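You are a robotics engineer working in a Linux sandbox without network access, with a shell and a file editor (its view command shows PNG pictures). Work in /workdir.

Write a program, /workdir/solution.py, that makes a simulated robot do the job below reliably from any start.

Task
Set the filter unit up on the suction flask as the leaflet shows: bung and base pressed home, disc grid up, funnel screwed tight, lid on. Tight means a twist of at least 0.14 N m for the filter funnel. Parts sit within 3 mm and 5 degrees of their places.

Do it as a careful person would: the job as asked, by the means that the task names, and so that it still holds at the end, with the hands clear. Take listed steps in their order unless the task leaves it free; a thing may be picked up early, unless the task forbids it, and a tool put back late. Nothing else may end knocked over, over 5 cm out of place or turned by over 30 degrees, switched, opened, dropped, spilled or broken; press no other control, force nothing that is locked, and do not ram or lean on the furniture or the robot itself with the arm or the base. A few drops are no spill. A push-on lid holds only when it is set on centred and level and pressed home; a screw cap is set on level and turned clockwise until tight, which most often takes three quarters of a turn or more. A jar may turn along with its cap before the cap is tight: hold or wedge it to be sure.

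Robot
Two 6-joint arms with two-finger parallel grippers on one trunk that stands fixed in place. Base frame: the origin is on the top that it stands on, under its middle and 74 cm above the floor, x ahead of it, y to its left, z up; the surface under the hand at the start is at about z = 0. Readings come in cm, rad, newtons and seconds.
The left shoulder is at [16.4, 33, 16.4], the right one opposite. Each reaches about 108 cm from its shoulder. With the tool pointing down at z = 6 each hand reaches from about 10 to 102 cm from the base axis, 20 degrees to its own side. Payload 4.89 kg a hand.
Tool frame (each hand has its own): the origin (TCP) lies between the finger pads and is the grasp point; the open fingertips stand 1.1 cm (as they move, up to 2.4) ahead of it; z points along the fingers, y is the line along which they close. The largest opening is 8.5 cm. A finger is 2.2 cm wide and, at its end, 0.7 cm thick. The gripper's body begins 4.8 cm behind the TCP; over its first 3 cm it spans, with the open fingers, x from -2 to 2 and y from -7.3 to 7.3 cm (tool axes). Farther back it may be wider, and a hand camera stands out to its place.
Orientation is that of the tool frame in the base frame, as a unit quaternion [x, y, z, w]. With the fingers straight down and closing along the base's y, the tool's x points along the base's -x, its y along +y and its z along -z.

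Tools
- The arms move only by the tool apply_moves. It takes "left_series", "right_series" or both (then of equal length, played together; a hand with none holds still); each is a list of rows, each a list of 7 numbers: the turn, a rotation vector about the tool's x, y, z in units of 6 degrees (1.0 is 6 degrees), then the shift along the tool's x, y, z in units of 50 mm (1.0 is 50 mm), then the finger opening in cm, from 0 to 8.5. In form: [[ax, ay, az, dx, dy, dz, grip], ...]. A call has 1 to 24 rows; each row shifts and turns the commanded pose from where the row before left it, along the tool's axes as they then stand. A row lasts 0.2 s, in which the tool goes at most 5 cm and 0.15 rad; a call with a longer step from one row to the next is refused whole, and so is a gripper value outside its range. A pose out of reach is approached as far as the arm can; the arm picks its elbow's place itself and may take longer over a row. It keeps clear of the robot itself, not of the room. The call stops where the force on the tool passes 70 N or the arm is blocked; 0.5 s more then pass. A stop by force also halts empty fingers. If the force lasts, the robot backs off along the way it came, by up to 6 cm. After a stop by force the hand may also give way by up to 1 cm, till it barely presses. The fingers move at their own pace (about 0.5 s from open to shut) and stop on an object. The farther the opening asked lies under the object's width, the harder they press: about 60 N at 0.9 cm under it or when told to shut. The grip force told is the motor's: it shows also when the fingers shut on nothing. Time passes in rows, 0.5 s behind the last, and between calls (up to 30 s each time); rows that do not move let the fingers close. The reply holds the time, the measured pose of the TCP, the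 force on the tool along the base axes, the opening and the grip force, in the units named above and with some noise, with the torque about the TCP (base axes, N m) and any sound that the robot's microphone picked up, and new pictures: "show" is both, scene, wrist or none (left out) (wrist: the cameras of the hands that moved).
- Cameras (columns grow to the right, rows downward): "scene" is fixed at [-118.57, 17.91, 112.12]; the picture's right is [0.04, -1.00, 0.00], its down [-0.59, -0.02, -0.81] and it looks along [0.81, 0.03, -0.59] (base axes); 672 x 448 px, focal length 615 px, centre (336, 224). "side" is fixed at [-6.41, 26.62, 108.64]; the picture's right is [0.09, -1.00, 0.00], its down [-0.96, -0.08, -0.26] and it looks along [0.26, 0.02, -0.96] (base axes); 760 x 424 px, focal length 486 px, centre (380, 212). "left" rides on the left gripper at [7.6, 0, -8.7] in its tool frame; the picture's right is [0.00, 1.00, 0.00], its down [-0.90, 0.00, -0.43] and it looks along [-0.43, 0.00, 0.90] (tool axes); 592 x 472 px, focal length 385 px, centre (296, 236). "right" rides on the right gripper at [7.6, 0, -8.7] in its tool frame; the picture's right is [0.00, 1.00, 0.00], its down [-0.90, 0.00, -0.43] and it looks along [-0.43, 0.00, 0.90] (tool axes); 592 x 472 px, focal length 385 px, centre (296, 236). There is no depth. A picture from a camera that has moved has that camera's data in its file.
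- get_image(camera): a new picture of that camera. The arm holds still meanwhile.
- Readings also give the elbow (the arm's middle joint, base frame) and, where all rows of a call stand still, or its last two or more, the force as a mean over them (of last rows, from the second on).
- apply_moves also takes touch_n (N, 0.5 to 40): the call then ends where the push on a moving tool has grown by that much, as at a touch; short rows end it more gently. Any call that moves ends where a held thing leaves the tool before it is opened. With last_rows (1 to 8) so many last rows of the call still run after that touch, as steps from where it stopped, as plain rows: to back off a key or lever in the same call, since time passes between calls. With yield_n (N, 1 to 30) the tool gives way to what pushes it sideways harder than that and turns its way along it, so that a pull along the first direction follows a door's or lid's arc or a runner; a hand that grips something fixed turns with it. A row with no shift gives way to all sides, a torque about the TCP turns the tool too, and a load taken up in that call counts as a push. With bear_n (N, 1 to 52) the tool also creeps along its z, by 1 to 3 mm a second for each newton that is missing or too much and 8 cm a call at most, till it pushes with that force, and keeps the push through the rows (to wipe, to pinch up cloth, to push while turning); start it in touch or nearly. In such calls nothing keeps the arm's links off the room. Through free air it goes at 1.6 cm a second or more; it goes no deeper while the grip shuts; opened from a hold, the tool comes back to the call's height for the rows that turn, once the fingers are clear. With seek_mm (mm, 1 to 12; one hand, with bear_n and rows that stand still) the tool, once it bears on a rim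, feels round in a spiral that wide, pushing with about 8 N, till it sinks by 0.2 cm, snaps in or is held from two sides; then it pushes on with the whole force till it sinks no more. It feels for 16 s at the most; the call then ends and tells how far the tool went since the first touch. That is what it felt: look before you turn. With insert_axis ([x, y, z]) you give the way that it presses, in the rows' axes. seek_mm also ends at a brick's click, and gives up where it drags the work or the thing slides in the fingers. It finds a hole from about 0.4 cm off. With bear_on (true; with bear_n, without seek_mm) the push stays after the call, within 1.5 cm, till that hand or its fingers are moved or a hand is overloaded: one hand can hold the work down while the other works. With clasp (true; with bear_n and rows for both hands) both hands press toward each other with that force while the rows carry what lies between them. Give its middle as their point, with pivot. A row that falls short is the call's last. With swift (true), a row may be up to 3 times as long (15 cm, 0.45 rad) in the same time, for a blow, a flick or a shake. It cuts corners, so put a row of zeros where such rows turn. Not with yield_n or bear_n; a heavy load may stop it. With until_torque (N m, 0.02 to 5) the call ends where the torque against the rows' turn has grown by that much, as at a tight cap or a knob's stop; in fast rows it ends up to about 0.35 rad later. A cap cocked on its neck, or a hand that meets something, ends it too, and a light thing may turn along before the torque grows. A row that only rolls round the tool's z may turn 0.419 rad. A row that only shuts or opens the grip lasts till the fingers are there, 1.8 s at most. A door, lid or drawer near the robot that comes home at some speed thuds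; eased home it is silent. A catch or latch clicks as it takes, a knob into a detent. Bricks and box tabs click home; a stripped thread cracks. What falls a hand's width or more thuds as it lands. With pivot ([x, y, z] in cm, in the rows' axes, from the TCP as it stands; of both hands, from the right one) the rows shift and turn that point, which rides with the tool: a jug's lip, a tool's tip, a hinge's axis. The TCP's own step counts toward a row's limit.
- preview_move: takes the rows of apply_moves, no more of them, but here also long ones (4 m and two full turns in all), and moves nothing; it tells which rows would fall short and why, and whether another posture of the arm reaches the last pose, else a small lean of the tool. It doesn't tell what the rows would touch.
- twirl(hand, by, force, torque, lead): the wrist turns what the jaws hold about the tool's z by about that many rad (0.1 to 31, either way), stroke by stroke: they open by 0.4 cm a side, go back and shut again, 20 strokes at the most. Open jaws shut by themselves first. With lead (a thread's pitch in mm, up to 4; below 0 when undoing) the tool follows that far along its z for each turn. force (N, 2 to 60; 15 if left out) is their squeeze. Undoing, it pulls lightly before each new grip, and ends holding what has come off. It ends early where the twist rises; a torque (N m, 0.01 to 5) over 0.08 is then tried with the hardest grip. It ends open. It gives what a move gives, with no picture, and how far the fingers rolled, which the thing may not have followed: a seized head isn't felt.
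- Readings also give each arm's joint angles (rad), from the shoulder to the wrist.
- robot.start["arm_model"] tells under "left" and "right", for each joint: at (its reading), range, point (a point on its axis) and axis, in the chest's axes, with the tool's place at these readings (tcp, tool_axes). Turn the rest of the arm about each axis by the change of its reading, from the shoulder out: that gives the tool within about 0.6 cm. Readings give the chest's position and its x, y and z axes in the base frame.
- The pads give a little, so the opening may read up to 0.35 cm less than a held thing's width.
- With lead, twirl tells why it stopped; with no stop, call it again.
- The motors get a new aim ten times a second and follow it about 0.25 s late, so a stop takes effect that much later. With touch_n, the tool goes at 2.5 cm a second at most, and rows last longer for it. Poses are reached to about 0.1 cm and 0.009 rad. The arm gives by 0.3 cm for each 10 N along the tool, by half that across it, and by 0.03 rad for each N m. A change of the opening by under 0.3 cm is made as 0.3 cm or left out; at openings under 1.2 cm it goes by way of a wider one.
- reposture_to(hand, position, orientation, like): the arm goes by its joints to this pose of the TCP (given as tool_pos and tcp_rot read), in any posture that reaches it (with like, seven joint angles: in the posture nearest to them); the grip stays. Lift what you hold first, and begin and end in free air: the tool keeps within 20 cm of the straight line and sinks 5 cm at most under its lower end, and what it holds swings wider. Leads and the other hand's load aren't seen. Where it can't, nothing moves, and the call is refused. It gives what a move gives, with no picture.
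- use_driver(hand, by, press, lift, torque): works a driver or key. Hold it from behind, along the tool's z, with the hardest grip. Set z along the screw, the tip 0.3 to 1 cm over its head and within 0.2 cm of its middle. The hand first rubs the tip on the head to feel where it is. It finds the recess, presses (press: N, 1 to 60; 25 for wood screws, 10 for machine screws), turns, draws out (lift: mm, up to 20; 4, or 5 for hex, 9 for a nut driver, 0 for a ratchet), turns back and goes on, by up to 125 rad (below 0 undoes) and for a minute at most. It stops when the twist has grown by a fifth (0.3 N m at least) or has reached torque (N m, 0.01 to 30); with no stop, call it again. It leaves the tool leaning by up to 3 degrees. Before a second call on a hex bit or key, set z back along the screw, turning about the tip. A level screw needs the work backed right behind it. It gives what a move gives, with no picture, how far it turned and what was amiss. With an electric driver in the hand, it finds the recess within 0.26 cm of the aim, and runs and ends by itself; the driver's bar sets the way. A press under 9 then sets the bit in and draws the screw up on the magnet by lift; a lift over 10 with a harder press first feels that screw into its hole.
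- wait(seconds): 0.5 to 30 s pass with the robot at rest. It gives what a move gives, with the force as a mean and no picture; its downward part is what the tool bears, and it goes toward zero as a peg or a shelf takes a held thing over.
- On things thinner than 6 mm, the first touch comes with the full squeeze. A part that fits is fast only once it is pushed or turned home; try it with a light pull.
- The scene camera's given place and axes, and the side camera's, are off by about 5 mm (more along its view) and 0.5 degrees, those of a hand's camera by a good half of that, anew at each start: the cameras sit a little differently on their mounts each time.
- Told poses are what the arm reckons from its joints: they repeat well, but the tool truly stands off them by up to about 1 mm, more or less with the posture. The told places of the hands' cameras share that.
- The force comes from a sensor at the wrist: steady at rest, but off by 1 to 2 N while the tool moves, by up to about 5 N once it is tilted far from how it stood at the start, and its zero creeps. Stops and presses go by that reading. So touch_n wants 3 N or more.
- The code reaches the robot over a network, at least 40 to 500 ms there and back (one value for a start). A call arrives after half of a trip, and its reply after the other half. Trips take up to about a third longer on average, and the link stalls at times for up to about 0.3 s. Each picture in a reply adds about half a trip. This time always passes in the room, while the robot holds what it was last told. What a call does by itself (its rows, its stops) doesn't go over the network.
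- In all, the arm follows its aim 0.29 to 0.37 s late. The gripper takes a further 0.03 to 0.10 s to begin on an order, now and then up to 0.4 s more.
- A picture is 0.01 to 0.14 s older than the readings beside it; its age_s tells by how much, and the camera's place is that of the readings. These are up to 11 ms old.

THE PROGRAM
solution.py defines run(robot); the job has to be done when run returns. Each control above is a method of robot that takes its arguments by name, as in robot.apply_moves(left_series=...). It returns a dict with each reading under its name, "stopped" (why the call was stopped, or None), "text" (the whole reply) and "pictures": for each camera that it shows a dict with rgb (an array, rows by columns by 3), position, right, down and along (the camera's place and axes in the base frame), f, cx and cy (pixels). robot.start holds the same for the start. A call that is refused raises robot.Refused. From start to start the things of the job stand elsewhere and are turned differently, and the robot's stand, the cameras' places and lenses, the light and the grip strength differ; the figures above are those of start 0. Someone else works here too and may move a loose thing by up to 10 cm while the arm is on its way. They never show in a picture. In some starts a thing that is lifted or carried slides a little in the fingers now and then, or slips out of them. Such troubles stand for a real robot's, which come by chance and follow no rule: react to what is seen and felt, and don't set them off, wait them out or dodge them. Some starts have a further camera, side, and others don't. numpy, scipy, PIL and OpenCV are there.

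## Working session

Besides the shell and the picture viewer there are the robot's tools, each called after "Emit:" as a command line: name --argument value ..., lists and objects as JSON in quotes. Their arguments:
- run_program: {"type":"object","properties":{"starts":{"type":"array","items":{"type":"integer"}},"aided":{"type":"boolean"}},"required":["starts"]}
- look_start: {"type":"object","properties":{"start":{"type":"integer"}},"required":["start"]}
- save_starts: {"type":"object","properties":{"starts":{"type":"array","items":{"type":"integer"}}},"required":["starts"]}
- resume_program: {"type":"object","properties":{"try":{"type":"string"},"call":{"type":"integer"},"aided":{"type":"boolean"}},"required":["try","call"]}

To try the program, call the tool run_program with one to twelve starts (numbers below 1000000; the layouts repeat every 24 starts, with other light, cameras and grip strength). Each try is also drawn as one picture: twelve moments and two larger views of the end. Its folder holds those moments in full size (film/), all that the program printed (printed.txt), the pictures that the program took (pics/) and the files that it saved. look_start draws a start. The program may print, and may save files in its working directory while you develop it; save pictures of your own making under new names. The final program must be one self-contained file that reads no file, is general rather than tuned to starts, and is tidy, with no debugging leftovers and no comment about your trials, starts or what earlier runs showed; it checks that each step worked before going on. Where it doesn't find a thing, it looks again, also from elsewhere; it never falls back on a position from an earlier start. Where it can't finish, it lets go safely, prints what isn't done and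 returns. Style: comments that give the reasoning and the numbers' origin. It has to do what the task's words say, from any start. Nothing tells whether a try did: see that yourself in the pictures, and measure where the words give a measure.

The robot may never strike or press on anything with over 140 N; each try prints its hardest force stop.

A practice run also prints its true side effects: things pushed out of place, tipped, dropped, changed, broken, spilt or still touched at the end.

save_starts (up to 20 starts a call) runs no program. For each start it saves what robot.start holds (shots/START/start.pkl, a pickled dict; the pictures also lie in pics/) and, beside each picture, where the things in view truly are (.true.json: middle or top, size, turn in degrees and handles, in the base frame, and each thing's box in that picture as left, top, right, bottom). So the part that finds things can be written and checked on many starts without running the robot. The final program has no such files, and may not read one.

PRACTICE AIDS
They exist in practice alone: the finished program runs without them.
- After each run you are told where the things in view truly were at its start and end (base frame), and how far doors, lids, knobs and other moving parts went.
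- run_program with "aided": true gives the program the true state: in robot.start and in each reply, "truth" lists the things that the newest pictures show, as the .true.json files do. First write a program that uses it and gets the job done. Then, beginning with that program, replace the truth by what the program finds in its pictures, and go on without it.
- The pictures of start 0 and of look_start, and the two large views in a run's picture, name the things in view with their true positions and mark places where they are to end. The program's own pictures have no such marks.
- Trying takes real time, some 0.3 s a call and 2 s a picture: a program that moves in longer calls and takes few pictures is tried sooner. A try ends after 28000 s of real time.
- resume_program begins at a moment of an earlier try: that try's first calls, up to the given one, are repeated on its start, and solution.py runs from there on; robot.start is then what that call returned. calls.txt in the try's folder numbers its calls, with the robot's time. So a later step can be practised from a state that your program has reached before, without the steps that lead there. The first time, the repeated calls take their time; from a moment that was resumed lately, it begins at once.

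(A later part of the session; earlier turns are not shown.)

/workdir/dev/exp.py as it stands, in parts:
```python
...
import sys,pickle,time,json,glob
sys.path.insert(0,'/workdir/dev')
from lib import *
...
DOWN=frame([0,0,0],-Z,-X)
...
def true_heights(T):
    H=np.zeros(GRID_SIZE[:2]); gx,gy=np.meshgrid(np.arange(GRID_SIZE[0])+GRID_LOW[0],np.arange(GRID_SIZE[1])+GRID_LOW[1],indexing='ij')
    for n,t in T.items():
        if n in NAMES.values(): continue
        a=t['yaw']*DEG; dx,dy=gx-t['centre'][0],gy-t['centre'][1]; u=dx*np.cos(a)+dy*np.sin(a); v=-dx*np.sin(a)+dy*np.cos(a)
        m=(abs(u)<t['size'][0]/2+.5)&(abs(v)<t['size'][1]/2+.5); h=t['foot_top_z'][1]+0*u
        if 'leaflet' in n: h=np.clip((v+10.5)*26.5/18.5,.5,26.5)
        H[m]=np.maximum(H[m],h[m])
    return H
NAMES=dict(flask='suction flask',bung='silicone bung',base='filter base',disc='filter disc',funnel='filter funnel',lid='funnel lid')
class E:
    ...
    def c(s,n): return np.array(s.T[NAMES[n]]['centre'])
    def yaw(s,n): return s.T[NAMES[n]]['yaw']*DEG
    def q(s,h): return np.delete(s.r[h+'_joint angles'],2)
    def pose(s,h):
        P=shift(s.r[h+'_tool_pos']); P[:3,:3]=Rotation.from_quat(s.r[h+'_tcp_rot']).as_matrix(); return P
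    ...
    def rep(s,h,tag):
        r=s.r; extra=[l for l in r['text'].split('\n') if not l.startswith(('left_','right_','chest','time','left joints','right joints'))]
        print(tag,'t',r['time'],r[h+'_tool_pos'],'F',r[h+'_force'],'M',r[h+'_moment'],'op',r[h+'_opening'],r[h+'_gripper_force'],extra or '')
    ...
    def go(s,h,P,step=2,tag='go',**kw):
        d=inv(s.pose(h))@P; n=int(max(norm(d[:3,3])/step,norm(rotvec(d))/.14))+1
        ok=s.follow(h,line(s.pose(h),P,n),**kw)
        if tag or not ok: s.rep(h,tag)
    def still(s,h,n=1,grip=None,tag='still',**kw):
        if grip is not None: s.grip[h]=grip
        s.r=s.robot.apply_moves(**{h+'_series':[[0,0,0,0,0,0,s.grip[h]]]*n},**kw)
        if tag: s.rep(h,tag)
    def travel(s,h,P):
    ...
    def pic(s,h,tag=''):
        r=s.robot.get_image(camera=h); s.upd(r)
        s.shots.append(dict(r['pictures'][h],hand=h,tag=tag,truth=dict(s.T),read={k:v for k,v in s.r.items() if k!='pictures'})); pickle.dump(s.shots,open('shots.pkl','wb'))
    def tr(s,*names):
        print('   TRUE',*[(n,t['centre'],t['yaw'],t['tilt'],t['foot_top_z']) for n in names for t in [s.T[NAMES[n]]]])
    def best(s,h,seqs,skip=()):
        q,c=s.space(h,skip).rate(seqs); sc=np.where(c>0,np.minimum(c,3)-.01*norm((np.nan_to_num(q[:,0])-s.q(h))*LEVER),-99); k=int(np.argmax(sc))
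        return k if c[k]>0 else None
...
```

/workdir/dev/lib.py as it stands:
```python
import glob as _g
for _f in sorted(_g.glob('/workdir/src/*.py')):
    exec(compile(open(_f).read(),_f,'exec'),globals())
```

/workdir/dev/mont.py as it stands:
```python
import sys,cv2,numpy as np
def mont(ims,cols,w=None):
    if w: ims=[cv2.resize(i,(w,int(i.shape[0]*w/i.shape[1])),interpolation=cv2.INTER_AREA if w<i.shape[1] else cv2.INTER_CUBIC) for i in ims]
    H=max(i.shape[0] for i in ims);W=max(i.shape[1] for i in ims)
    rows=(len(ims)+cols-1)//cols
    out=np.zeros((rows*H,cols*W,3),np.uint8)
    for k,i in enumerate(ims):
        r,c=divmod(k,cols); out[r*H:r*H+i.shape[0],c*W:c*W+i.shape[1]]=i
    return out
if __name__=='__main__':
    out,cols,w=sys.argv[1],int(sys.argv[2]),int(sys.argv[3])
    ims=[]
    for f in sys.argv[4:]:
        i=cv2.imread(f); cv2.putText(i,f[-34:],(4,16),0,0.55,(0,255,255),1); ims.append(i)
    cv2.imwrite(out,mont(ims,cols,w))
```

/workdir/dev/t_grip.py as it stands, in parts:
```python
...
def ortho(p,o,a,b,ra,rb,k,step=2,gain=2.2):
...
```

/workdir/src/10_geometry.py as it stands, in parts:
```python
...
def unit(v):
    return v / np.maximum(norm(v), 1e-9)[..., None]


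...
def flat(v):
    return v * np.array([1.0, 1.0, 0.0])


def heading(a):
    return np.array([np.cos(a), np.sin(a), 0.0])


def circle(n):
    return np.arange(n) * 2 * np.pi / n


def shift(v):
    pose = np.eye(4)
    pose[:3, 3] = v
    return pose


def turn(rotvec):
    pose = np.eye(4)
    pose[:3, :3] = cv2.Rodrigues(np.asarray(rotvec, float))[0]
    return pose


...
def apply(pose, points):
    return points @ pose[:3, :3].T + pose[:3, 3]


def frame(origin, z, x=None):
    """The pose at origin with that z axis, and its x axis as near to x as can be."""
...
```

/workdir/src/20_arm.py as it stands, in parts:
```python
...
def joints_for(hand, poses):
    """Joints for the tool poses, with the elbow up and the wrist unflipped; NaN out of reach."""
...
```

```bash
cd /workdir; grep -v -e SHORT -e ^ok runs/006_start6/printed.txt; cat > dev/t_prof.py <<'E'
import sys,pickle; sys.path.insert(0,'dev')
from exp import *
from mont import mont
from t_grip import ortho
S=pickle.load(open('runs/006_start6/shots.pkl','rb')); ims=[]
for p in S:
    t=p['truth'][NAMES[p['tag']]]; c=np.array(t['centre']); el=-p['along'][2]; n=p['tag']
    if n in('bung','lid','disc'):
        if el<.5: ims.append(ortho(p,flat(c),unit(flat(p['right'])),-Z,(-3,3.5),(-4,2),70,1,1.4))
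        elif n=='bung': ims.append(ortho(p,flat(c)+2.7*Z,X,Y,(-3,3),(-3,3),70,1,1.4))
    elif n=='flask':
        if el<.5 and p['position'][2]<7: ims.append(ortho(p,flat(c),unit(flat(p['right'])),-Z,(-6,7),(-12,1),35,1,1.2))
        elif el>.5: ims.append(ortho(p,flat(c)+11*Z,X,Y,(-3,3),(-3,3),70,1,1.2))
    elif el>.9: a=heading(t['yaw']*DEG); ims.append(ortho(p,c,a,np.cross(Z,a),(-5,5),(-4,4),45,1,1.4))
    else: ims.append(cv2.resize(p['rgb'][126:346,186:406,::-1],None,fx=2,fy=2,interpolation=cv2.INTER_CUBIC))
cv2.imwrite('v/m1.png',mont(ims,4))
E
python3 dev/t_prof.py
```

```text
travel short t 6.8 [36.33, -19.29, 5.87] F [2.1, 1.5, -2.0] M [0.15, 0.17, 0.25] op 8.52 0.1 ["right hand out of reach, approached as far as the arm can: row 3 (row 3: the arm would meet the robot's body; short by 3.0 cm and 0.07 rad)"]
```

View /workdir/v/m1.png

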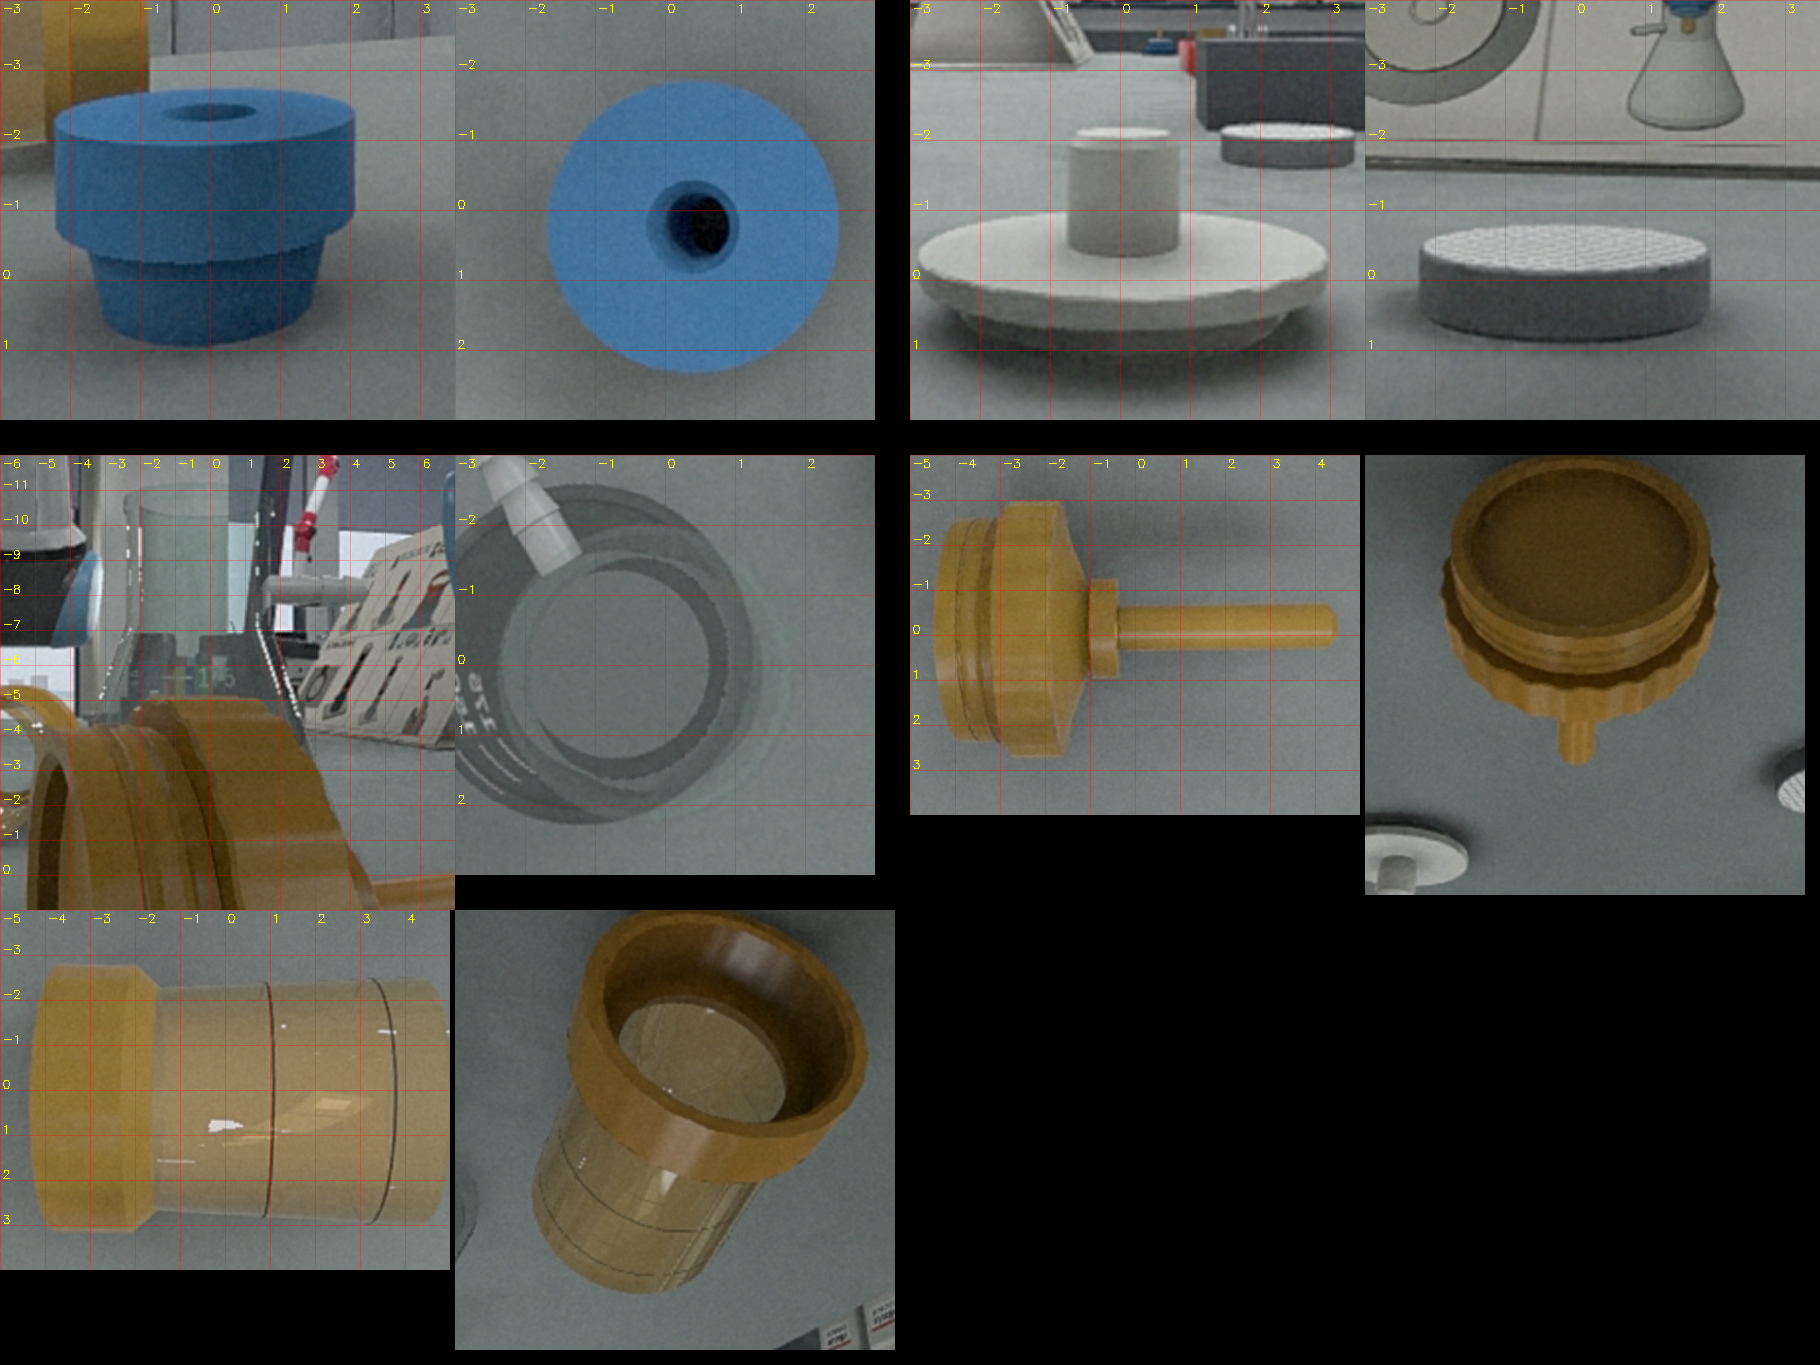

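```bash
cd /workdir; cat > solution.py <<'E'
import sys; sys.path.insert(0,'/workdir/dev')
from exp import *
def probe(e,h,n,step,fmax=50):
    out=[]
    for k in range(n):
        e.go(h,shift(-step*Z)@e.pose(h),tag=''); r=e.r
        extra=[l for l in r['text'].split('\n') if not l.startswith(('left','right_','chest','time','right joints'))]
        out.append(f"{r[h+'_tool_pos'][2]:.2f}:{r[h+'_force'][2]:.0f}{extra or ''}")
        if r[h+'_force'][2]>fmax: break
    print(' '.join(out))
def run(robot):
    e=E(robot,6); h='right'
    F=flat(e.c('flask'))-.25*heading(e.yaw('flask'))
    b=flat(e.c('bung'))
    S=[[shift(b+z*Z)@turn(a*Z)@DOWN for z in(9,3.75)] for a in circle(24)]
    k=e.best(h,S); e.travel(h,S[k][0]); e.go(h,S[k][1],tag=''); e.still(h,1,grip=3.3,tag='grip'); e.skip=['bung']
    e.go(h,shift(12*Z)@S[k][1],tag=''); e.pic(h,'bung held')
    S=[[shift(F+z*Z)@turn(a*Z)@DOWN for z in(17,15.2)] for a in circle(24)]
    k=e.best(h,S); e.travel(h,S[k][0]); e.go(h,S[k][1],tag='above'); e.pic(h,'bung above'); e.tr('bung','flask')
    probe(e,h,30,.15)
    e.still(h,3); e.still(h,3); e.pic(h); e.tr('bung','flask')
    e.still(h,10,bear_n=50); e.pic(h); e.tr('bung','flask')
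    e.still(h,1,grip=8.5); e.go(h,shift(5*Z)@e.pose(h),tag=''); e.pic(h,'bung in'); e.tr('bung','flask')
    e.skip=[]; F=flat(e.c('bung'))
    ax=-heading(e.yaw('base')); P=frame(e.c('base')-4.1*ax,ax)
    th=45*DEG; G=shift(6.4*Z)@turn(th*Y)@frame([0,0,0],-Z,X)@shift(-0.7*Z)
    e.travel(h,P@G@shift(-6*Z)); e.go(h,P@G,tag=''); e.still(h,1,grip=4.6,tag='grip'); e.skip=['base']
    e.go(h,shift(15*Z)@P@G,tag=''); e.pic(h,'base held'); e.tr('base')
    e.load=np.c_[apply(inv(G),np.outer([0.5,2,3.5,6.5],Z)),[.8,.8,.8,3]]
    S=[[shift(F+z*Z)@turn(a*Z)@G for z in(15,12.9)] for a in circle(24)]
    k=e.best(h,S); e.travel(h,S[k][0]); e.go(h,S[k][1],tag='above'); e.pic(h,'base above'); e.tr('base','bung')
    probe(e,h,14,.3); probe(e,h,20,.15,45); e.rep(h,'end'); e.pic(h); e.tr('base','bung','flask')
E
```

```text
(no output)
```

Emit:
run_program --starts '[6]' --aided true

```text
start 6: the program crashed; ended at 54 s after 50 calls; force stops 0; side effects: wj filter base is still touched; picture: runs/007_start6/film.png
truly, at the start (base frame, cm): suction flask middle [50.8, -24.7, 5.5], turned -121.0 degrees; filter disc middle [58.3, -46.6, 0.5], turned 161.0 degrees; funnel lid middle [42.7, -37.9, 1.3], turned 84.0 degrees; silicone bung middle [38.6, -18.6, 1.4], turned 143.0 degrees; filter base middle [60.3, -33.1, 2.8], turned -140.0 degrees; filter funnel middle [47.0, -12.5, 2.8], turned -32.0 degrees; filter leaflet middle [38.3, -70.0, 13.3], turned 129.0 degrees; stem holder middle [68.2, -54.1, 1.8], turned 135.0 degrees; green oxygen sensor middle [23.6, -8.1, 4.3], turned 135.0 degrees
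truly, at the end (base frame, cm): suction flask middle [50.9, -24.7, 5.5], turned -121.0 degrees; filter disc middle [58.3, -46.6, 0.5], turned 161.0 degrees; funnel lid middle [42.7, -37.9, 1.3], turned 84.0 degrees; silicone bung middle [51.0, -24.5, 11.2], turned 134.0 degrees; filter base middle [60.2, -33.2, 17.7], turned -115.0 degrees; filter funnel middle [47.0, -12.5, 2.8], turned -32.0 degrees; stem holder middle [68.2, -54.1, 1.8], turned 135.0 degrees; green oxygen sensor middle [23.6, -8.1, 4.3], turned 135.0 degrees
grip t 5.9 [38.64, -18.69, 3.8] F [-0.1, -0.6, 3.0] M [0.02, 0.1, 0.01] op 3.65 24.1 
above t 10.4 [50.89, -24.46, 15.22] F [0.1, -0.2, -0.7] M [0.03, 0.02, 0.01] op 4.01 41.4 
   TRUE ('bung', [50.9, -24.5, 12.8], 130.0, 0, [11.4, 14.2]) ('flask', [50.8, -24.7, 5.5], -121.0, 0, [0.0, 11.0])
15.11:-1 14.89:-1 14.76:-0 14.66:-0 14.43:-1 14.31:-1 14.22:-0 14.00:-1 13.92:-0 13.70:-0 13.57:-0 13.56:4 13.56:7 13.56:9 13.55:15 13.55:17 13.54:22 13.54:24 13.47:26 13.46:28 13.42:32 13.36:34 13.25:37 13.23:38 13.21:43 13.21:46 13.21:48 13.21:53
still t 36.5 [51.04, -24.46, 13.21] F [-8.5, -3.9, 53.0] M [-0.11, 0.32, 0.02] op 4.08 48.4 
still t 37.8 [51.04, -24.46, 13.21] F [-9.1, -3.7, 53.3] M [-0.12, 0.31, 0.02] op 4.08 48.3 
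   TRUE ('bung', [51.0, -24.5, 11.2], 134.0, 0, [9.8, 12.5]) ('flask', [50.8, -24.7, 5.5], -121.0, 0, [0.0, 11.0])
still t 40.5 [51.05, -24.46, 13.21] F [-7.2, -0.7, 50.3] M [-0.12, 0.28, 0.0] op 4.08 48.1 
   TRUE ('bung', [51.0, -24.5, 11.2], 134.0, 0, [9.8, 12.5]) ('flask', [50.8, -24.7, 5.5], -121.0, 0, [0.0, 11.0])
still t 42.9 [51.04, -24.46, 13.21] F [0.2, 0.8, -1.1] M [-0.13, 0.04, 0.0] op 8.52 0.0 
   TRUE ('bung', [51.0, -24.5, 11.2], 134.0, 0, [9.8, 12.5]) ('flask', [50.9, -24.7, 5.5], -121.0, 0, [0.0, 11.0])
grip t 51.4 [62.49, -31.3, 3.34] F [-0.8, -0.6, 2.8] M [-0.1, 0.05, 0.05] op 5.59 58.9 
   TRUE ('base', [60.1, -33.2, 17.7], -115.0, 89, [14.8, 20.6])
Traceback (most recent call last):
  File "solution.py", line 31, in run
    k=e.best(h,S); e.travel(h,S[k][0]); e.go(h,S[k][1],tag='above'); e.pic(h,'base above'); e.tr('base','bung')
                              ~^^^
TypeError: list indices must be integers or slices, not NoneType
```

```bash
cd /workdir; cat >> dev/exp.py <<'E'
def probe(e,h,n,step,fmax=50):
    out=[]
    for k in range(n):
        e.go(h,shift(-step*Z)@e.pose(h),tag=''); r=e.r
        extra=[l for l in r['text'].split('\n') if not l.startswith(('left','right_','chest','time','right joints'))]
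        out.append(f"{r[h+'_tool_pos'][2]:.2f}:{r[h+'_force'][2]:.0f}{extra or ''}")
        if r[h+'_force'][2]>fmax: break
    print(' '.join(out))
E
cat > solution.py <<'E'
import sys; sys.path.insert(0,'/workdir/dev')
from exp import *
def run(robot):
    e=E(robot,6); h='right'; e.grip[h]=4.6; e.skip=['base']
    F=np.array([51.0,-24.5,0])
    th=45*DEG; G=shift(6.4*Z)@turn(th*Y)@frame([0,0,0],-Z,X)@shift(-0.7*Z)
    e.load=np.c_[apply(inv(G),np.outer([1.5,2,3.5,6.5],Z)),[.8,.8,.8,3]]
    S=[[shift(F+z*Z)@turn(a*Z)@G for z in(15,12.9)] for a in circle(24)]
    k=e.best(h,S); e.travel(h,S[k][0]); e.go(h,S[k][1],tag='');e.go(h,S[k][1],tag='above'); print(S[k][1][:3,3],S[k][1][:3,2]); e.pic(h,'base above'); e.tr('base','bung')
    probe(e,h,12,.3,20); probe(e,h,30,.15,45); e.rep(h,'end'); e.pic(h); e.tr('base','bung','flask')
    e.still(h,2,grip=8.5); e.go(h,e.pose(h)@shift(-6*Z),tag=''); e.pic(h,'base in'); e.tr('base'); e.skip=[]; e.load=np.zeros((0,4))
    S=[[shift(F+z*Z)@turn(a*Z)@DOWN for z in(23,20)] for a in circle(24)]
    k=e.best(h,S); e.travel(h,S[k][0]); e.pic(h,'base in');e.still(h,1,grip=0.5,tag=''); e.go(h,S[k][1],tag='')
    e.go(h,shift(-3*Z)@S[k][1],touch_n=4,tag='touch'); e.still(h,10,bear_n=50); e.pic(h); e.tr('base','bung','flask')
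    e.go(h,shift(4*Z)@e.pose(h))
    d=flat(e.c('disc'))
    S=[[shift(d+z*Z)@turn(a*Z)@DOWN for z in(9,2.75)] for a in circle(24)]
    e.still(h,1,grip=7,tag=''); k=e.best(h,S); e.travel(h,S[k][0]); e.go(h,S[k][1],tag=''); e.go(h,S[k][1],tag=''); e.still(h,2,grip=3.6,tag='grip'); e.skip=['disc']
    e.go(h,shift(12*Z)@S[k][1],tag=''); e.pic(h,'disc held')
    S=[[shift(F+z*Z)@turn(a*Z)@DOWN for z in(22,19.5)] for a in circle(24)]
    k=e.best(h,S); e.travel(h,S[k][0]); e.go(h,S[k][1],tag=''); e.go(h,S[k][1],tag='above'); e.pic(h,'disc above'); e.tr('disc')
    probe(e,h,12,.15,10); e.pic(h); e.tr('disc')
    e.still(h,2,grip=7,tag=''); e.go(h,shift(5*Z)@e.pose(h),tag=''); e.pic(h,'disc in'); e.tr('disc'); e.skip=[]
    e.still(h,1,grip=8.5,tag='')
    ax=heading(e.yaw('funnel'))-.022*Z; P=frame(e.c('funnel')-3.9*ax,ax)
    G=shift(5.2*Z)@turn(th*Y)@frame([0,0,0],-Z,X)@shift(-0.7*Z)
    e.travel(h,P@G@shift(-6*Z)); e.go(h,P@G,tag=''); e.go(h,P@G,tag=''); e.still(h,2,grip=4.5,tag='grip'); e.skip=['funnel']
    e.go(h,shift(15*Z)@P@G,tag=''); e.pic(h,'funnel held'); e.tr('funnel')
    e.load=np.c_[apply(inv(G),np.outer([2,4,6],Z)),[3.3]*3]
    S=[[shift(F+z*Z)@turn(a*Z)@G for z in(19,19)] for a in circle(24)]
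    k=e.best(h,S); e.travel(h,S[k][0]); e.go(h,shift(-2*Z)@S[k][1],tag='');e.go(h,shift(-2*Z)@S[k][1],tag='above'); e.pic(h,'funnel above'); e.tr('funnel')
    probe(e,h,20,.15,8); e.pic(h); e.tr('funnel')
    e.still(h,2,grip=8.5); e.go(h,e.pose(h)@shift(-7*Z),tag=''); e.pic(h,'funnel on'); e.tr('funnel')
E
```

```text
(no output)
```

Emit:
resume_program --try "007_start6" --call 50 --aided true

```text
start 6: the program ran to its end; ended at 168 s after 113 calls; force stops 0; side effects: none; picture: runs/008_start6/film.png
truly, at the start (base frame, cm): suction flask middle [50.8, -24.7, 5.5], turned -121.0 degrees; filter disc middle [58.3, -46.6, 0.5], turned 161.0 degrees; funnel lid middle [42.7, -37.9, 1.3], turned 84.0 degrees; silicone bung middle [38.6, -18.6, 1.4], turned 143.0 degrees; filter base middle [60.3, -33.1, 2.8], turned -140.0 degrees; filter funnel middle [47.0, -12.5, 2.8], turned -32.0 degrees; filter leaflet middle [38.3, -70.0, 13.3], turned 129.0 degrees; stem holder middle [68.2, -54.1, 1.8], turned 135.0 degrees; green oxygen sensor middle [23.6, -8.1, 4.3], turned 135.0 degrees
truly, at the end (base frame, cm): suction flask middle [50.9, -24.9, 5.5], turned -121.0 degrees; filter disc middle [51.0, -24.6, 15.9], turned -169.0 degrees; funnel lid middle [42.7, -37.9, 1.3], turned 84.0 degrees; silicone bung middle [51.0, -24.7, 11.1], turned 136.0 degrees; filter base middle [51.0, -24.7, 11.7], turned -14.0 degrees; filter funnel middle [47.0, -12.5, 2.8], turned -32.0 degrees; stem holder middle [68.2, -54.1, 1.8], turned 135.0 degrees; green oxygen sensor middle [23.6, -8.1, 4.3], turned 135.0 degrees; blue acidity sensor middle [21.1, -5.5, 4.3], turned 135.0 degrees; filter leaflet middle [38.3, -70.0, 13.3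], turned 129.0 degrees
17.44:-1 17.14:-1 16.88:-1 16.52:-1 16.32:-1
16.09:-1 15.98:-1 15.76:-0 15.65:-1 15.54:-1 15.29:-1 15.19:-1 15.07:-1 14.85:-1 14.81:2 14.78:6 14.77:9 14.75:16 14.74:19 14.68:25 14.66:28 14.62:30['heard: snap'] 14.59:34 14.58:38 14.49:42['heard: snap'] 14.48:46
end t 90.2 [51.49, -24.8, 14.48] F [-9.0, -2.8, 45.5] M [0.19, 0.32, 0.06] op 5.57 59.3 
   TRUE ('base', [50.9, -24.7, 11.7], -14.0, 0, [7.6, 15.8]) ('bung', [50.9, -24.7, 11.1], 136.0, 0, [9.7, 12.4]) ('flask', [50.8, -24.9, 5.5], -121.0, 0, [0.0, 11.0])
still t 92.6 [51.54, -24.82, 14.48] F [0.5, 0.1, -0.8] M [0.0, 0.19, 0.05] op 8.47 0.1 
   TRUE ('base', [51.0, -24.7, 11.7], -14.0, 0, [7.6, 15.8])
touch t 100.9 [51.01, -24.55, 17.83] F [0.0, 0.7, 0.4] M [-0.1, -0.02, -0.01] op 0.48 0.0 ["stopped in row 2 (right hand): the force on the tool changed by as much as was asked; the commanded pose now lies on the row's line, as far along as the tool got"]
still t 103.5 [51.02, -24.57, 17.81] F [-12.7, -1.1, 50.9] M [-0.15, 0.41, -0.01] op 0.41 5.2 
   TRUE ('base', [51.0, -24.7, 11.7], -14.0, 0, [7.6, 15.8]) ('bung', [51.0, -24.7, 11.1], 136.0, 0, [9.7, 12.4]) ('flask', [50.9, -24.9, 5.5], -121.0, 0, [0.0, 11.0])
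go t 105.0 [50.99, -24.52, 19.67] F [0.1, 0.6, -1.0] M [-0.1, 0.02, 0.0] op 0.48 0.0 
grip t 113.0 [58.28, -46.64, 2.82] F [-0.4, 0.7, 1.5] M [-0.07, 0.02, 0.0] op 4.08 23.6 
above t 120.0 [50.98, -24.51, 19.48] F [0.6, 0.8, -0.7] M [-0.11, 0.1, 0.0] op 4.08 23.1 
   TRUE ('disc', [50.9, -24.5, 17.1], -169.0, 0, [16.7, 17.6])
19.35:-0 19.12:-0 19.03:0 18.91:-0 18.71:-0 18.60:-0 18.49:2 18.48:5 18.48:8 18.20:6 18.20:9 18.20:12
   TRUE ('disc', [51.0, -24.6, 15.9], -169.0, 0, [15.4, 16.3])
   TRUE ('disc', [51.0, -24.6, 15.9], -169.0, 0, [15.4, 16.3])
cannot reach [ 52.21 -15.75   7.4 ] -3.2606917171478274
grip t 139.0 [50.65, -23.21, 20.75] F [-0.4, 0.1, -0.5] M [0.0, -0.06, -0.01] op 4.51 0.0 
   TRUE ('funnel', [47.0, -12.5, 2.8], -32.0, 91, [-0.1, 5.8])
above t 146.6 [51.09, -24.97, 22.76] F [1.6, 1.0, -1.5] M [0.09, 0.24, 0.21] op 4.51 0.1 
   TRUE ('funnel', [47.0, -12.5, 2.8], -32.0, 91, [-0.1, 5.8])
22.54:-1 22.42:-1 22.23:-2 22.14:-1 22.02:-1 21.81:-1 21.68:-1 21.50:-1 21.38:-1 21.14:-1 21.06:-1 20.84:-1 20.73:-0 20.48:-1 20.41:-1 20.31:-1 20.07:-1 19.98:-1 19.77:-1 19.64:-1
   TRUE ('funnel', [47.0, -12.5, 2.8], -32.0, 91, [-0.1, 5.8])
still t 165.9 [51.1, -25.01, 19.64] F [1.9, 0.4, -1.3] M [0.13, 0.27, 0.24] op 8.52 0.1 
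   TRUE ('funnel', [47.0, -12.5, 2.8], -32.0, 91, [-0.1, 5.8])
```

```bash
cd /workdir; awk '$2>133 && $2<139' runs/008_start6/calls.txt; cat > solution.py <<'E'
import sys; sys.path.insert(0,'/workdir/dev')
from exp import *
def run(robot):
    e=E(robot,6); h='right'; e.pic(h)
    F=np.array([51.0,-24.67,0])
    e.still(h,1,grip=8.5,tag='')
    ax=heading(e.yaw('funnel'))-.022*Z; P=frame(e.c('funnel')-3.9*ax,ax)
    Gs=[shift(5.2*Z)@turn(th*DEG*Y)@frame([0,0,0],-Z,sx*X)@shift(-0.7*Z) for th in(50,60,70,80,90) for sx in(1,-1)]
    k=e.best(h,[[P@G@shift(-6*Z),P@G,shift(15*Z)@P@G] for G in Gs],skip=['funnel']); G=Gs[k]; print(k)
    assert e.travel(h,P@G@shift(-7*Z)); e.go(h,P@G,tag=''); e.still(h,2,grip=4.5,tag='grip'); e.skip=['funnel']
    e.go(h,shift(15*Z)@P@G,tag=''); e.pic(h,'funnel held'); e.tr('funnel')
    e.load=np.c_[apply(inv(G),np.outer([2,4,6],Z)),[3.3]*3]
    S=[[shift(F+z*Z)@turn(a*Z)@G for z in(19,19)] for a in circle(24)]
    k=e.best(h,S); assert e.travel(h,S[k][0]); e.go(h,shift(-2*Z)@S[k][1],tag='above'); e.pic(h,'funnel above'); e.tr('funnel')
    probe(e,h,20,.15,8); e.pic(h); e.tr('funnel')
    e.still(h,2,grip=8.5); e.go(h,e.pose(h)@shift(-7*Z),tag=''); e.pic(h,'funnel on'); e.tr('funnel'); e.skip=[]; e.load=np.zeros((0,4))
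    S=[[shift(F+z*Z)@turn(a*Z)@DOWN for z in(27,27)] for a in circle(24)]
    S=[s for s in S if joints_for(h,s[0])[5]<-2.5]
    assert e.travel(h,S[0][0]); e.pic(h,'funnel top'); e.go(h,shift(-5*Z)@S[0][0]); e.still(h,2,grip=4.5,tag='grip'); e.pic(h); e.tr('funnel')
    for k in range(14):
        e.r=robot.apply_moves(right_series=[[0,0,1,0,0,0,4.5]]*3+[[0,0,0,0,0,0,4.5]]*2,bear_n=8); e.rep(h,''); e.pic(h); print('    ',[(t['yaw'],t['foot_top_z'][0]) for n in('funnel','base','bung','flask') for t in[e.T[NAMES[n]]]])
        if abs(e.r[h+'_moment'][2])>.3: break
E
```

```text
127 134.1 s apply_moves
128 134.2 s get_image
129 135.3 s apply_moves
130 136.6 s apply_moves
131 137.5 s apply_moves
```

```bash
cd /workdir; sed -n '123,130p' runs/008_start6/calls.txt
```

```text
123 130.1 s apply_moves
124 131.0 s apply_moves
125 131.1 s get_image
126 132.8 s apply_moves
127 134.1 s apply_moves
128 134.2 s get_image
129 135.3 s apply_moves
130 136.6 s apply_moves
```

Emit:
resume_program --try "008_start6" --call 128 --aided true

```text
start 6: the program ran to its end; ended at 209 s after 65 calls; force stops 0; side effects: wj funnel is still touched; picture: runs/009_start6/film.png
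truly, at the start (base frame, cm): suction flask middle [50.8, -24.7, 5.5], turned -121.0 degrees; filter disc middle [58.3, -46.6, 0.5], turned 161.0 degrees; funnel lid middle [42.7, -37.9, 1.3], turned 84.0 degrees; silicone bung middle [38.6, -18.6, 1.4], turned 143.0 degrees; filter base middle [60.3, -33.1, 2.8], turned -140.0 degrees; filter funnel middle [47.0, -12.5, 2.8], turned -32.0 degrees; filter leaflet middle [38.3, -70.0, 13.3], turned 129.0 degrees; stem holder middle [68.2, -54.1, 1.8], turned 135.0 degrees; green oxygen sensor middle [23.6, -8.1, 4.3], turned 135.0 degrees
truly, at the end (base frame, cm): suction flask middle [51.0, -24.9, 5.5], turned -123.0 degrees; filter disc middle [51.1, -24.7, 15.9], turned -174.0 degrees; funnel lid middle [42.7, -37.9, 1.3], turned 84.0 degrees; silicone bung middle [51.1, -24.7, 11.1], turned 133.0 degrees; filter base middle [51.1, -24.7, 11.7], turned -17.0 degrees; filter funnel middle [51.1, -24.7, 18.9], turned 33.0 degrees; green oxygen sensor middle [23.6, -8.1, 4.3], turned 135.0 degrees; stem holder middle [68.2, -54.1, 1.8], turned 135.0 degrees; blue acidity sensor middle [21.1, -5.5, 4.3], turned 135.0 degrees; yellow turbidity sensor middle [18.5, -3.0, 4.3], turned 135.0 degrees
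])
still t 167.4 [51.23, -25.47, 20.51] F [2.9, 2.3, -3.1] M [0.51, 0.18, 0.57] op 8.52 0.1 
   TRUE ('funnel', [51.0, -24.8, 19.1], -76.0, 0, [15.2, 23.0])
go t 182.0 [51.06, -24.67, 21.98] F [0.4, 0.2, -0.3] M [-0.04, 0.08, 0.0] op 8.52 0.1 
grip t 183.5 [51.06, -24.7, 22.03] F [0.3, -0.3, -0.4] M [-0.02, 0.09, 0.0] op 5.23 46.8 
   TRUE ('funnel', [51.0, -24.7, 19.1], -76.0, 0, [15.2, 23.0])
 t 185.3 [51.05, -24.71, 22.01] F [-2.3, 0.3, 9.0] M [-0.14, 0.1, 0.02] op 5.23 47.3 
     [(-93.0, 15.2), (-14.0, 7.6), (136.0, 9.7), (-121.0, 0.0)]
 t 187.1 [51.02, -24.72, 21.99] F [-2.3, 0.6, 9.6] M [-0.15, 0.08, 0.03] op 5.23 46.7 
     [(-111.0, 15.2), (-15.0, 7.6), (136.0, 9.7), (-121.0, 0.0)]
 t 188.9 [51.01, -24.73, 21.95] F [-0.5, 0.1, 7.0] M [-0.04, 0.23, 0.03] op 5.23 47.3 
     [(-129.0, 15.1), (-15.0, 7.6), (136.0, 9.7), (-121.0, 0.0)]
 t 190.8 [51.01, -24.73, 21.93] F [-1.6, -0.3, 6.6] M [0.01, 0.1, 0.02] op 5.23 47.2 
     [(-147.0, 15.1), (-15.0, 7.6), (136.0, 9.7), (-121.0, 0.0)]
 t 192.6 [51.01, -24.72, 21.92] F [-0.5, 0.8, 7.2] M [-0.16, 0.2, 0.03] op 5.23 46.8 
     [(-165.0, 15.1), (-15.0, 7.6), (135.0, 9.7), (-122.0, 0.0)]
 t 194.4 [51.03, -24.71, 21.9] F [-1.0, 0.4, 7.5] M [-0.2, 0.18, 0.03] op 5.23 47.3 
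     [(177.0, 15.1), (-16.0, 7.6), (135.0, 9.7), (-122.0, 0.0)]
 t 196.3 [51.03, -24.72, 21.92] F [-0.7, -0.3, 6.7] M [-0.09, 0.21, 0.02] op 5.23 47.2 
     [(159.0, 15.1), (-16.0, 7.6), (135.0, 9.7), (-122.0, 0.0)]
 t 198.1 [51.06, -24.7, 21.91] F [-1.0, 0.7, 6.9] M [-0.13, 0.13, 0.03] op 5.23 47.1 
     [(141.0, 15.1), (-16.0, 7.6), (134.0, 9.7), (-123.0, 0.0)]
 t 200.0 [51.1, -24.68, 21.88] F [-0.3, 0.5, 8.9] M [-0.19, 0.09, 0.02] op 5.23 47.1 
     [(123.0, 15.1), (-17.0, 7.6), (134.0, 9.7), (-123.0, 0.0)]
 t 201.8 [51.06, -24.69, 21.86] F [1.4, -0.3, 5.5] M [-0.16, 0.1, 0.01] op 5.23 47.0 
     [(105.0, 15.0), (-17.0, 7.6), (134.0, 9.7), (-123.0, 0.0)]
 t 203.6 [51.06, -24.69, 21.85] F [1.5, 0.6, 4.9] M [-0.33, 0.16, 0.01] op 5.23 47.0 
     [(87.0, 15.0), (-17.0, 7.6), (134.0, 9.7), (-123.0, 0.0)]
 t 205.4 [51.1, -24.69, 21.83] F [-0.4, 0.2, 8.8] M [-0.23, 0.35, 0.02] op 5.23 47.1 
     [(69.0, 15.0), (-17.0, 7.6), (133.0, 9.7), (-123.0, 0.0)]
 t 207.3 [51.09, -24.67, 21.81] F [1.2, 0.5, 9.1] M [-0.2, 0.17, 0.01] op 5.23 47.0 
     [(51.0, 15.0), (-17.0, 7.6), (133.0, 9.7), (-123.0, 0.0)]
 t 209.1 [51.07, -24.67, 21.78] F [0.1, 0.5, 8.0] M [-0.33, 0.39, 0.02] op 5.23 47.2 
     [(33.0, 15.0), (-17.0, 7.6), (133.0, 9.7), (-123.0, 0.0)]
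```

```bash
cd /workdir; head -8 runs/009_start6/printed.txt; tail -1 runs/009_start6/calls.txt; cat > solution.py <<'E'
import sys; sys.path.insert(0,'/workdir/dev')
from exp import *
def run(robot):
    e=E(robot,6); h='right'
    def st(): e.pic(h); print('    ',[(t['yaw'],t['foot_top_z'][0]) for n in('funnel','base','bung','flask') for t in[e.T[NAMES[n]]]])
    e.still(h,1,grip=7,tag=''); e.go(h,e.pose(h)@turn(-2.5*Z),tag=''); e.still(h,2,grip=4.2,tag='grip')
    e.r=robot.apply_moves(right_series=[[0,0,1,0,0,0,4.2]]*24,bear_n=8,until_torque=.2); e.rep(h,''); st()
    e.still(h,4,bear_n=30)
    e.r=robot.apply_moves(right_series=[[0,0,.3,0,0,0,4.2]]*20,bear_n=30,until_torque=.2); e.rep(h,''); st()
    for k in range(3):
        e.r=robot.apply_moves(right_series=[[0,0,.3,0,0,0,4.2]]*2+[[0,0,0,0,0,0,4.2]]*2,bear_n=30); e.rep(h,''); st()
    e.still(h,2,grip=8.5); e.go(h,shift(6*Z)@e.pose(h),tag=''); e.pic(h,'funnel tight'); st(); F=flat(e.c('funnel'))
    d=flat(e.c('lid'))
    S=[[shift(d+z*Z)@turn(a*Z)@DOWN for z in(9,9)] for a in circle(24)]
    e.still(h,1,grip=5,tag=''); k=e.best(h,S); e.travel(h,S[k][0]); e.go(h,shift(-5.2*Z)@S[k][1],tag=''); e.still(h,2,grip=1,tag='grip'); e.skip=['lid']
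    e.go(h,shift(20*Z)@S[k][1],tag=''); e.pic(h,'lid held')
    S=[[shift(F+z*Z)@turn(a*Z)@DOWN for z in(29,26.9)] for a in circle(24)]
    k=e.best(h,S); e.travel(h,S[k][0]); e.go(h,S[k][1],tag=''); e.pic(h,'lid above'); e.tr('lid')
    probe(e,h,26,.15,35); e.pic(h); e.tr('lid')
    e.still(h,2,grip=6,tag=''); e.go(h,shift(5*Z)@e.pose(h),tag=''); e.pic(h,'lid on'); e.tr('lid')
E
```

```text
9
grip t 142.1 [48.17, -13.22, 3.52] F [0.4, 0.4, 2.5] M [-0.05, 0.13, 0.0] op 5.33 58.5 
   TRUE ('funnel', [46.9, -12.5, 17.7], -21.0, 91, [14.7, 20.8])
above t 154.0 [51.16, -25.25, 22.2] F [2.5, 1.7, -3.4] M [0.47, 0.17, 0.51] op 5.33 58.0 
   TRUE ('funnel', [50.9, -24.6, 20.8], -76.0, 0, [16.9, 24.7])
22.09:-3 21.87:-3 21.77:-3 21.65:-3 21.44:-3 21.32:-4 21.12:-4 20.99:-3 20.89:-3 20.65:-3 20.55:-1 20.54:2 20.52:10
   TRUE ('funnel', [51.0, -24.8, 19.1], -76.0, 0, [15.2, 23.0])
still t 167.4 [51.23, -25.47, 20.51] F [2.9, 2.3, -3.1] M [0.51, 0.18, 0.57] op 8.52 0.1 
193 209.2 s get_image
```

Emit:
resume_program --try "009_start6" --call 193 --aided true

```text
start 6: the program ran to its end; ended at 274 s after 54 calls; force stops 0; side effects: none; picture: runs/010_start6/film.png
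truly, at the start (base frame, cm): suction flask middle [50.8, -24.7, 5.5], turned -121.0 degrees; filter disc middle [58.3, -46.6, 0.5], turned 161.0 degrees; funnel lid middle [42.7, -37.9, 1.3], turned 84.0 degrees; silicone bung middle [38.6, -18.6, 1.4], turned 143.0 degrees; filter base middle [60.3, -33.1, 2.8], turned -140.0 degrees; filter funnel middle [47.0, -12.5, 2.8], turned -32.0 degrees; filter leaflet middle [38.3, -70.0, 13.3], turned 129.0 degrees; stem holder middle [68.2, -54.1, 1.8], turned 135.0 degrees; green oxygen sensor middle [23.6, -8.1, 4.3], turned 135.0 degrees
truly, at the end (base frame, cm): suction flask middle [51.0, -25.0, 5.5], turned -125.0 degrees; filter disc middle [51.2, -24.8, 15.9], turned -175.0 degrees; funnel lid middle [51.2, -24.8, 23.3], turned 101.0 degrees; silicone bung middle [51.2, -24.8, 11.1], turned 132.0 degrees; filter base middle [51.2, -24.8, 11.7], turned -19.0 degrees; filter funnel middle [51.2, -24.8, 18.7], turned -156.0 degrees; green oxygen sensor middle [23.6, -8.1, 4.3], turned 135.0 degrees; blue acidity sensor middle [21.1, -5.5, 4.3], turned 135.0 degrees; stem holder middle [68.2, -54.1, 1.8], turned 135.0 degrees
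grip t 216.8 [51.05, -24.65, 21.49] F [0.7, -0.2, 0.1] M [-0.04, 0.04, -0.01] op 5.35 58.7 
 t 222.3 [51.1, -24.66, 21.34] F [1.6, -0.1, 8.8] M [-0.13, 0.01, 0.01] op 5.4 59.6 
     [(-111.0, 14.9), (-19.0, 7.6), (131.0, 9.7), (-125.0, 0.0)]
still t 223.9 [51.16, -24.66, 21.31] F [-2.6, -0.8, 29.8] M [-0.08, 0.36, 0.02] op 5.4 59.2 
 t 228.6 [51.18, -24.71, 21.28] F [0.4, 0.5, 28.7] M [-0.18, 0.13, 0.03] op 5.4 59.0 
     [(-147.0, 14.8), (-19.0, 7.6), (131.0, 9.7), (-125.0, 0.0)]
 t 230.3 [51.2, -24.69, 21.27] F [-0.9, -1.1, 31.7] M [-0.3, 0.17, 0.02] op 5.4 59.8 
     [(-151.0, 14.8), (-19.0, 7.6), (131.0, 9.7), (-125.0, 0.0)]
 t 231.9 [51.2, -24.69, 21.26] F [-0.8, -2.3, 32.1] M [-0.11, 0.15, 0.03] op 5.4 58.9 
     [(-154.0, 14.8), (-19.0, 7.6), (131.0, 9.7), (-125.0, 0.0)]
 t 233.5 [51.18, -24.72, 21.25] F [0.2, -0.8, 30.2] M [-0.02, 0.08, 0.04] op 5.4 58.6 
     [(-158.0, 14.8), (-19.0, 7.6), (131.0, 9.7), (-125.0, 0.0)]
still t 235.8 [51.19, -24.71, 21.27] F [-0.1, 0.0, 0.3] M [-0.01, 0.01, 0.0] op 8.52 0.1 
     [(-158.0, 14.8), (-19.0, 7.6), (131.0, 9.7), (-125.0, 0.0)]
grip t 245.9 [42.63, -37.92, 3.8] F [0.1, 1.3, -0.5] M [-0.22, 0.02, 0.0] op 1.56 31.3 
   TRUE ('lid', [51.2, -24.8, 24.4], 99.0, 0, [23.1, 25.7])
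26.80:-1 26.62:-1 26.48:-1 26.36:-1 26.12:0 26.03:0 25.92:0 25.87:4 25.86:7 25.86:10 25.86:12 25.86:16 25.83:19 25.76:21 25.69:22 25.55:22 25.45:24 25.44:27 25.44:29 25.44:34 25.43:36
   TRUE ('lid', [51.3, -24.9, 23.3], 102.0, 0, [22.0, 24.6])
   TRUE ('lid', [51.2, -24.8, 23.3], 101.0, 0, [22.0, 24.6])
```

```bash
cd /workdir; awk '$2>233 && $2<236' runs/010_start6/calls.txt; cat > solution.py <<'E'
import sys; sys.path.insert(0,'/workdir/dev')
from exp import *
def run(robot):
    e=E(robot,6); h='right'
    def st(): e.pic(h); print('    ',e.q(h)[5],[(t['yaw'],t['foot_top_z'][0]) for n in('funnel','base','bung','flask') for t in[e.T[NAMES[n]]]])
    e.still(h,2,grip=7,tag=''); e.go(h,e.pose(h)@turn(-5*Z),tag=''); e.still(h,2,grip=4.2,tag='grip')
    e.still(h,4,bear_n=25)
    for k in range(2):
        e.r=robot.apply_moves(right_series=[[0,0,.8,0,0,0,4.2]]*24,bear_n=25,until_torque=.08); e.rep(h,''); st()
        if e.r['stopped']: break
    for k in range(12):
        e.r=robot.apply_moves(right_series=[[0,0,.3,0,0,0,4.2]]*2+[[0,0,0,0,0,0,4.2]]*2,bear_n=25 if k<6 else 45); e.rep(h,''); st()
    e.still(h,2,grip=8.5); st()
E
```

```text
206 233.5 s apply_moves
207 233.6 s get_image
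208 235.8 s apply_moves
```

Emit:
resume_program --try "010_start6" --call 208 --aided true

```text
start 6: the program ran to its end; ended at 257 s after 34 calls; force stops 1, the hardest at 70 N; side effects: wj funnel is still touched; picture: runs/011_start6/film.png
truly, at the start (base frame, cm): suction flask middle [50.8, -24.7, 5.5], turned -121.0 degrees; filter disc middle [58.3, -46.6, 0.5], turned 161.0 degrees; funnel lid middle [42.7, -37.9, 1.3], turned 84.0 degrees; silicone bung middle [38.6, -18.6, 1.4], turned 143.0 degrees; filter base middle [60.3, -33.1, 2.8], turned -140.0 degrees; filter funnel middle [47.0, -12.5, 2.8], turned -32.0 degrees; filter leaflet middle [38.3, -70.0, 13.3], turned 129.0 degrees; stem holder middle [68.2, -54.1, 1.8], turned 135.0 degrees; green oxygen sensor middle [23.6, -8.1, 4.3], turned 135.0 degrees
truly, at the end (base frame, cm): suction flask middle [51.2, -25.6, 5.6], turned -127.0 degrees; funnel lid middle [42.7, -37.9, 1.3], turned 84.0 degrees; silicone bung middle [51.4, -25.6, 11.2], turned 130.0 degrees; filter base middle [51.4, -25.6, 11.8], turned -21.0 degrees; filter funnel middle [51.4, -25.8, 18.8], turned -161.0 degrees; green oxygen sensor middle [23.6, -8.1, 4.3], turned 135.0 degrees; stem holder middle [68.2, -54.1, 1.8], turned 135.0 degrees; blue acidity sensor middle [21.1, -5.5, 4.3], turned 135.0 degrees; yellow turbidity sensor middle [18.5, -3.0, 4.3], turned 135.0 degrees
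row 1 (row 1: joint 6 at its end (1 is at the shoulder); short by 0.0 cm and 0.035 rad)', 'stops so far: 1, the hardest at 70 N']
     3.056 [(-160.0, 14.8), (-20.0, 7.6), (131.0, 9.7), (-126.0, -0.1)]
 t 250.5 [51.29, -25.87, 20.04] F [-1.6, 8.9, 27.2] M [0.48, 0.21, -0.02] op 5.28 57.4 ['right hand out of reach, approached as far as the arm can: row 1 (row 1: joint 6 at its end (1 is at the shoulder); short by 0.0 cm and 0.035 rad)', 'stops so far: 1, the hardest at 70 N']
     3.053 [(-160.0, 14.8), (-20.0, 7.6), (131.0, 9.7), (-126.0, -0.1)]
 t 251.7 [51.31, -25.96, 20.03] F [-1.8, 10.2, 28.8] M [0.55, 0.31, 0.02] op 5.28 56.8 ['right hand out of reach, approached as far as the arm can: row 1 (row 1: joint 6 at its end (1 is at the shoulder); short by 0.0 cm and 0.035 rad)', 'stops so far: 1, the hardest at 70 N']
     3.054 [(-160.0, 14.8), (-20.0, 7.6), (130.0, 9.7), (-126.0, -0.1)]
 t 252.7 [51.34, -26.06, 20.06] F [-2.4, 9.9, 29.4] M [0.82, 0.32, 0.0] op 5.28 57.6 ['right hand out of reach, approached as far as the arm can: row 1 (row 1: joint 6 at its end (1 is at the shoulder); short by 0.0 cm and 0.035 rad)', 'stops so far: 1, the hardest at 70 N']
     3.049 [(-160.0, 14.8), (-20.0, 7.6), (130.0, 9.7), (-126.0, -0.1)]
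 t 253.8 [51.35, -26.25, 20.09] F [-2.1, 11.1, 30.9] M [1.04, 0.42, -0.01] op 5.23 57.3 ['right hand out of reach, approached as far as the arm can: row 1 (row 1: joint 6 at its end (1 is at the shoulder); short by 0.0 cm and 0.035 rad)', 'stops so far: 1, the hardest at 70 N']
     3.042 [(-160.0, 14.8), (-20.0, 7.6), (130.0, 9.7), (-126.0, -0.1)]
 t 254.8 [51.35, -26.33, 20.08] F [-2.0, 11.8, 33.0] M [0.97, 0.27, 0.02] op 5.23 57.3 ['right hand out of reach, approached as far as the arm can: row 1 (row 1: joint 6 at its end (1 is at the shoulder); short by 0.0 cm and 0.035 rad)', 'stops so far: 1, the hardest at 70 N']
     3.044 [(-161.0, 14.8), (-21.0, 7.6), (130.0, 9.7), (-127.0, -0.1)]
 t 255.8 [51.39, -26.46, 20.11] F [-1.9, 12.7, 35.7] M [1.17, 0.46, 0.01] op 5.23 57.0 ['right hand out of reach, approached as far as the arm can: row 1 (row 1: joint 6 at its end (1 is at the shoulder); short by 0.0 cm and 0.035 rad)', 'stops so far: 1, the hardest at 70 N']
     3.039 [(-161.0, 14.8), (-21.0, 7.6), (130.0, 9.7), (-127.0, -0.2)]
still t 257.2 [51.2, -26.8, 18.61] F [-0.1, 1.8, 2.8] M [0.04, 0.01, 0.0] op 8.52 1.9 ['stops so far: 1, the hardest at 70 N']
     3.063 [(-161.0, 14.8), (-21.0, 7.6), (130.0, 9.7), (-127.0, -0.1)]
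```

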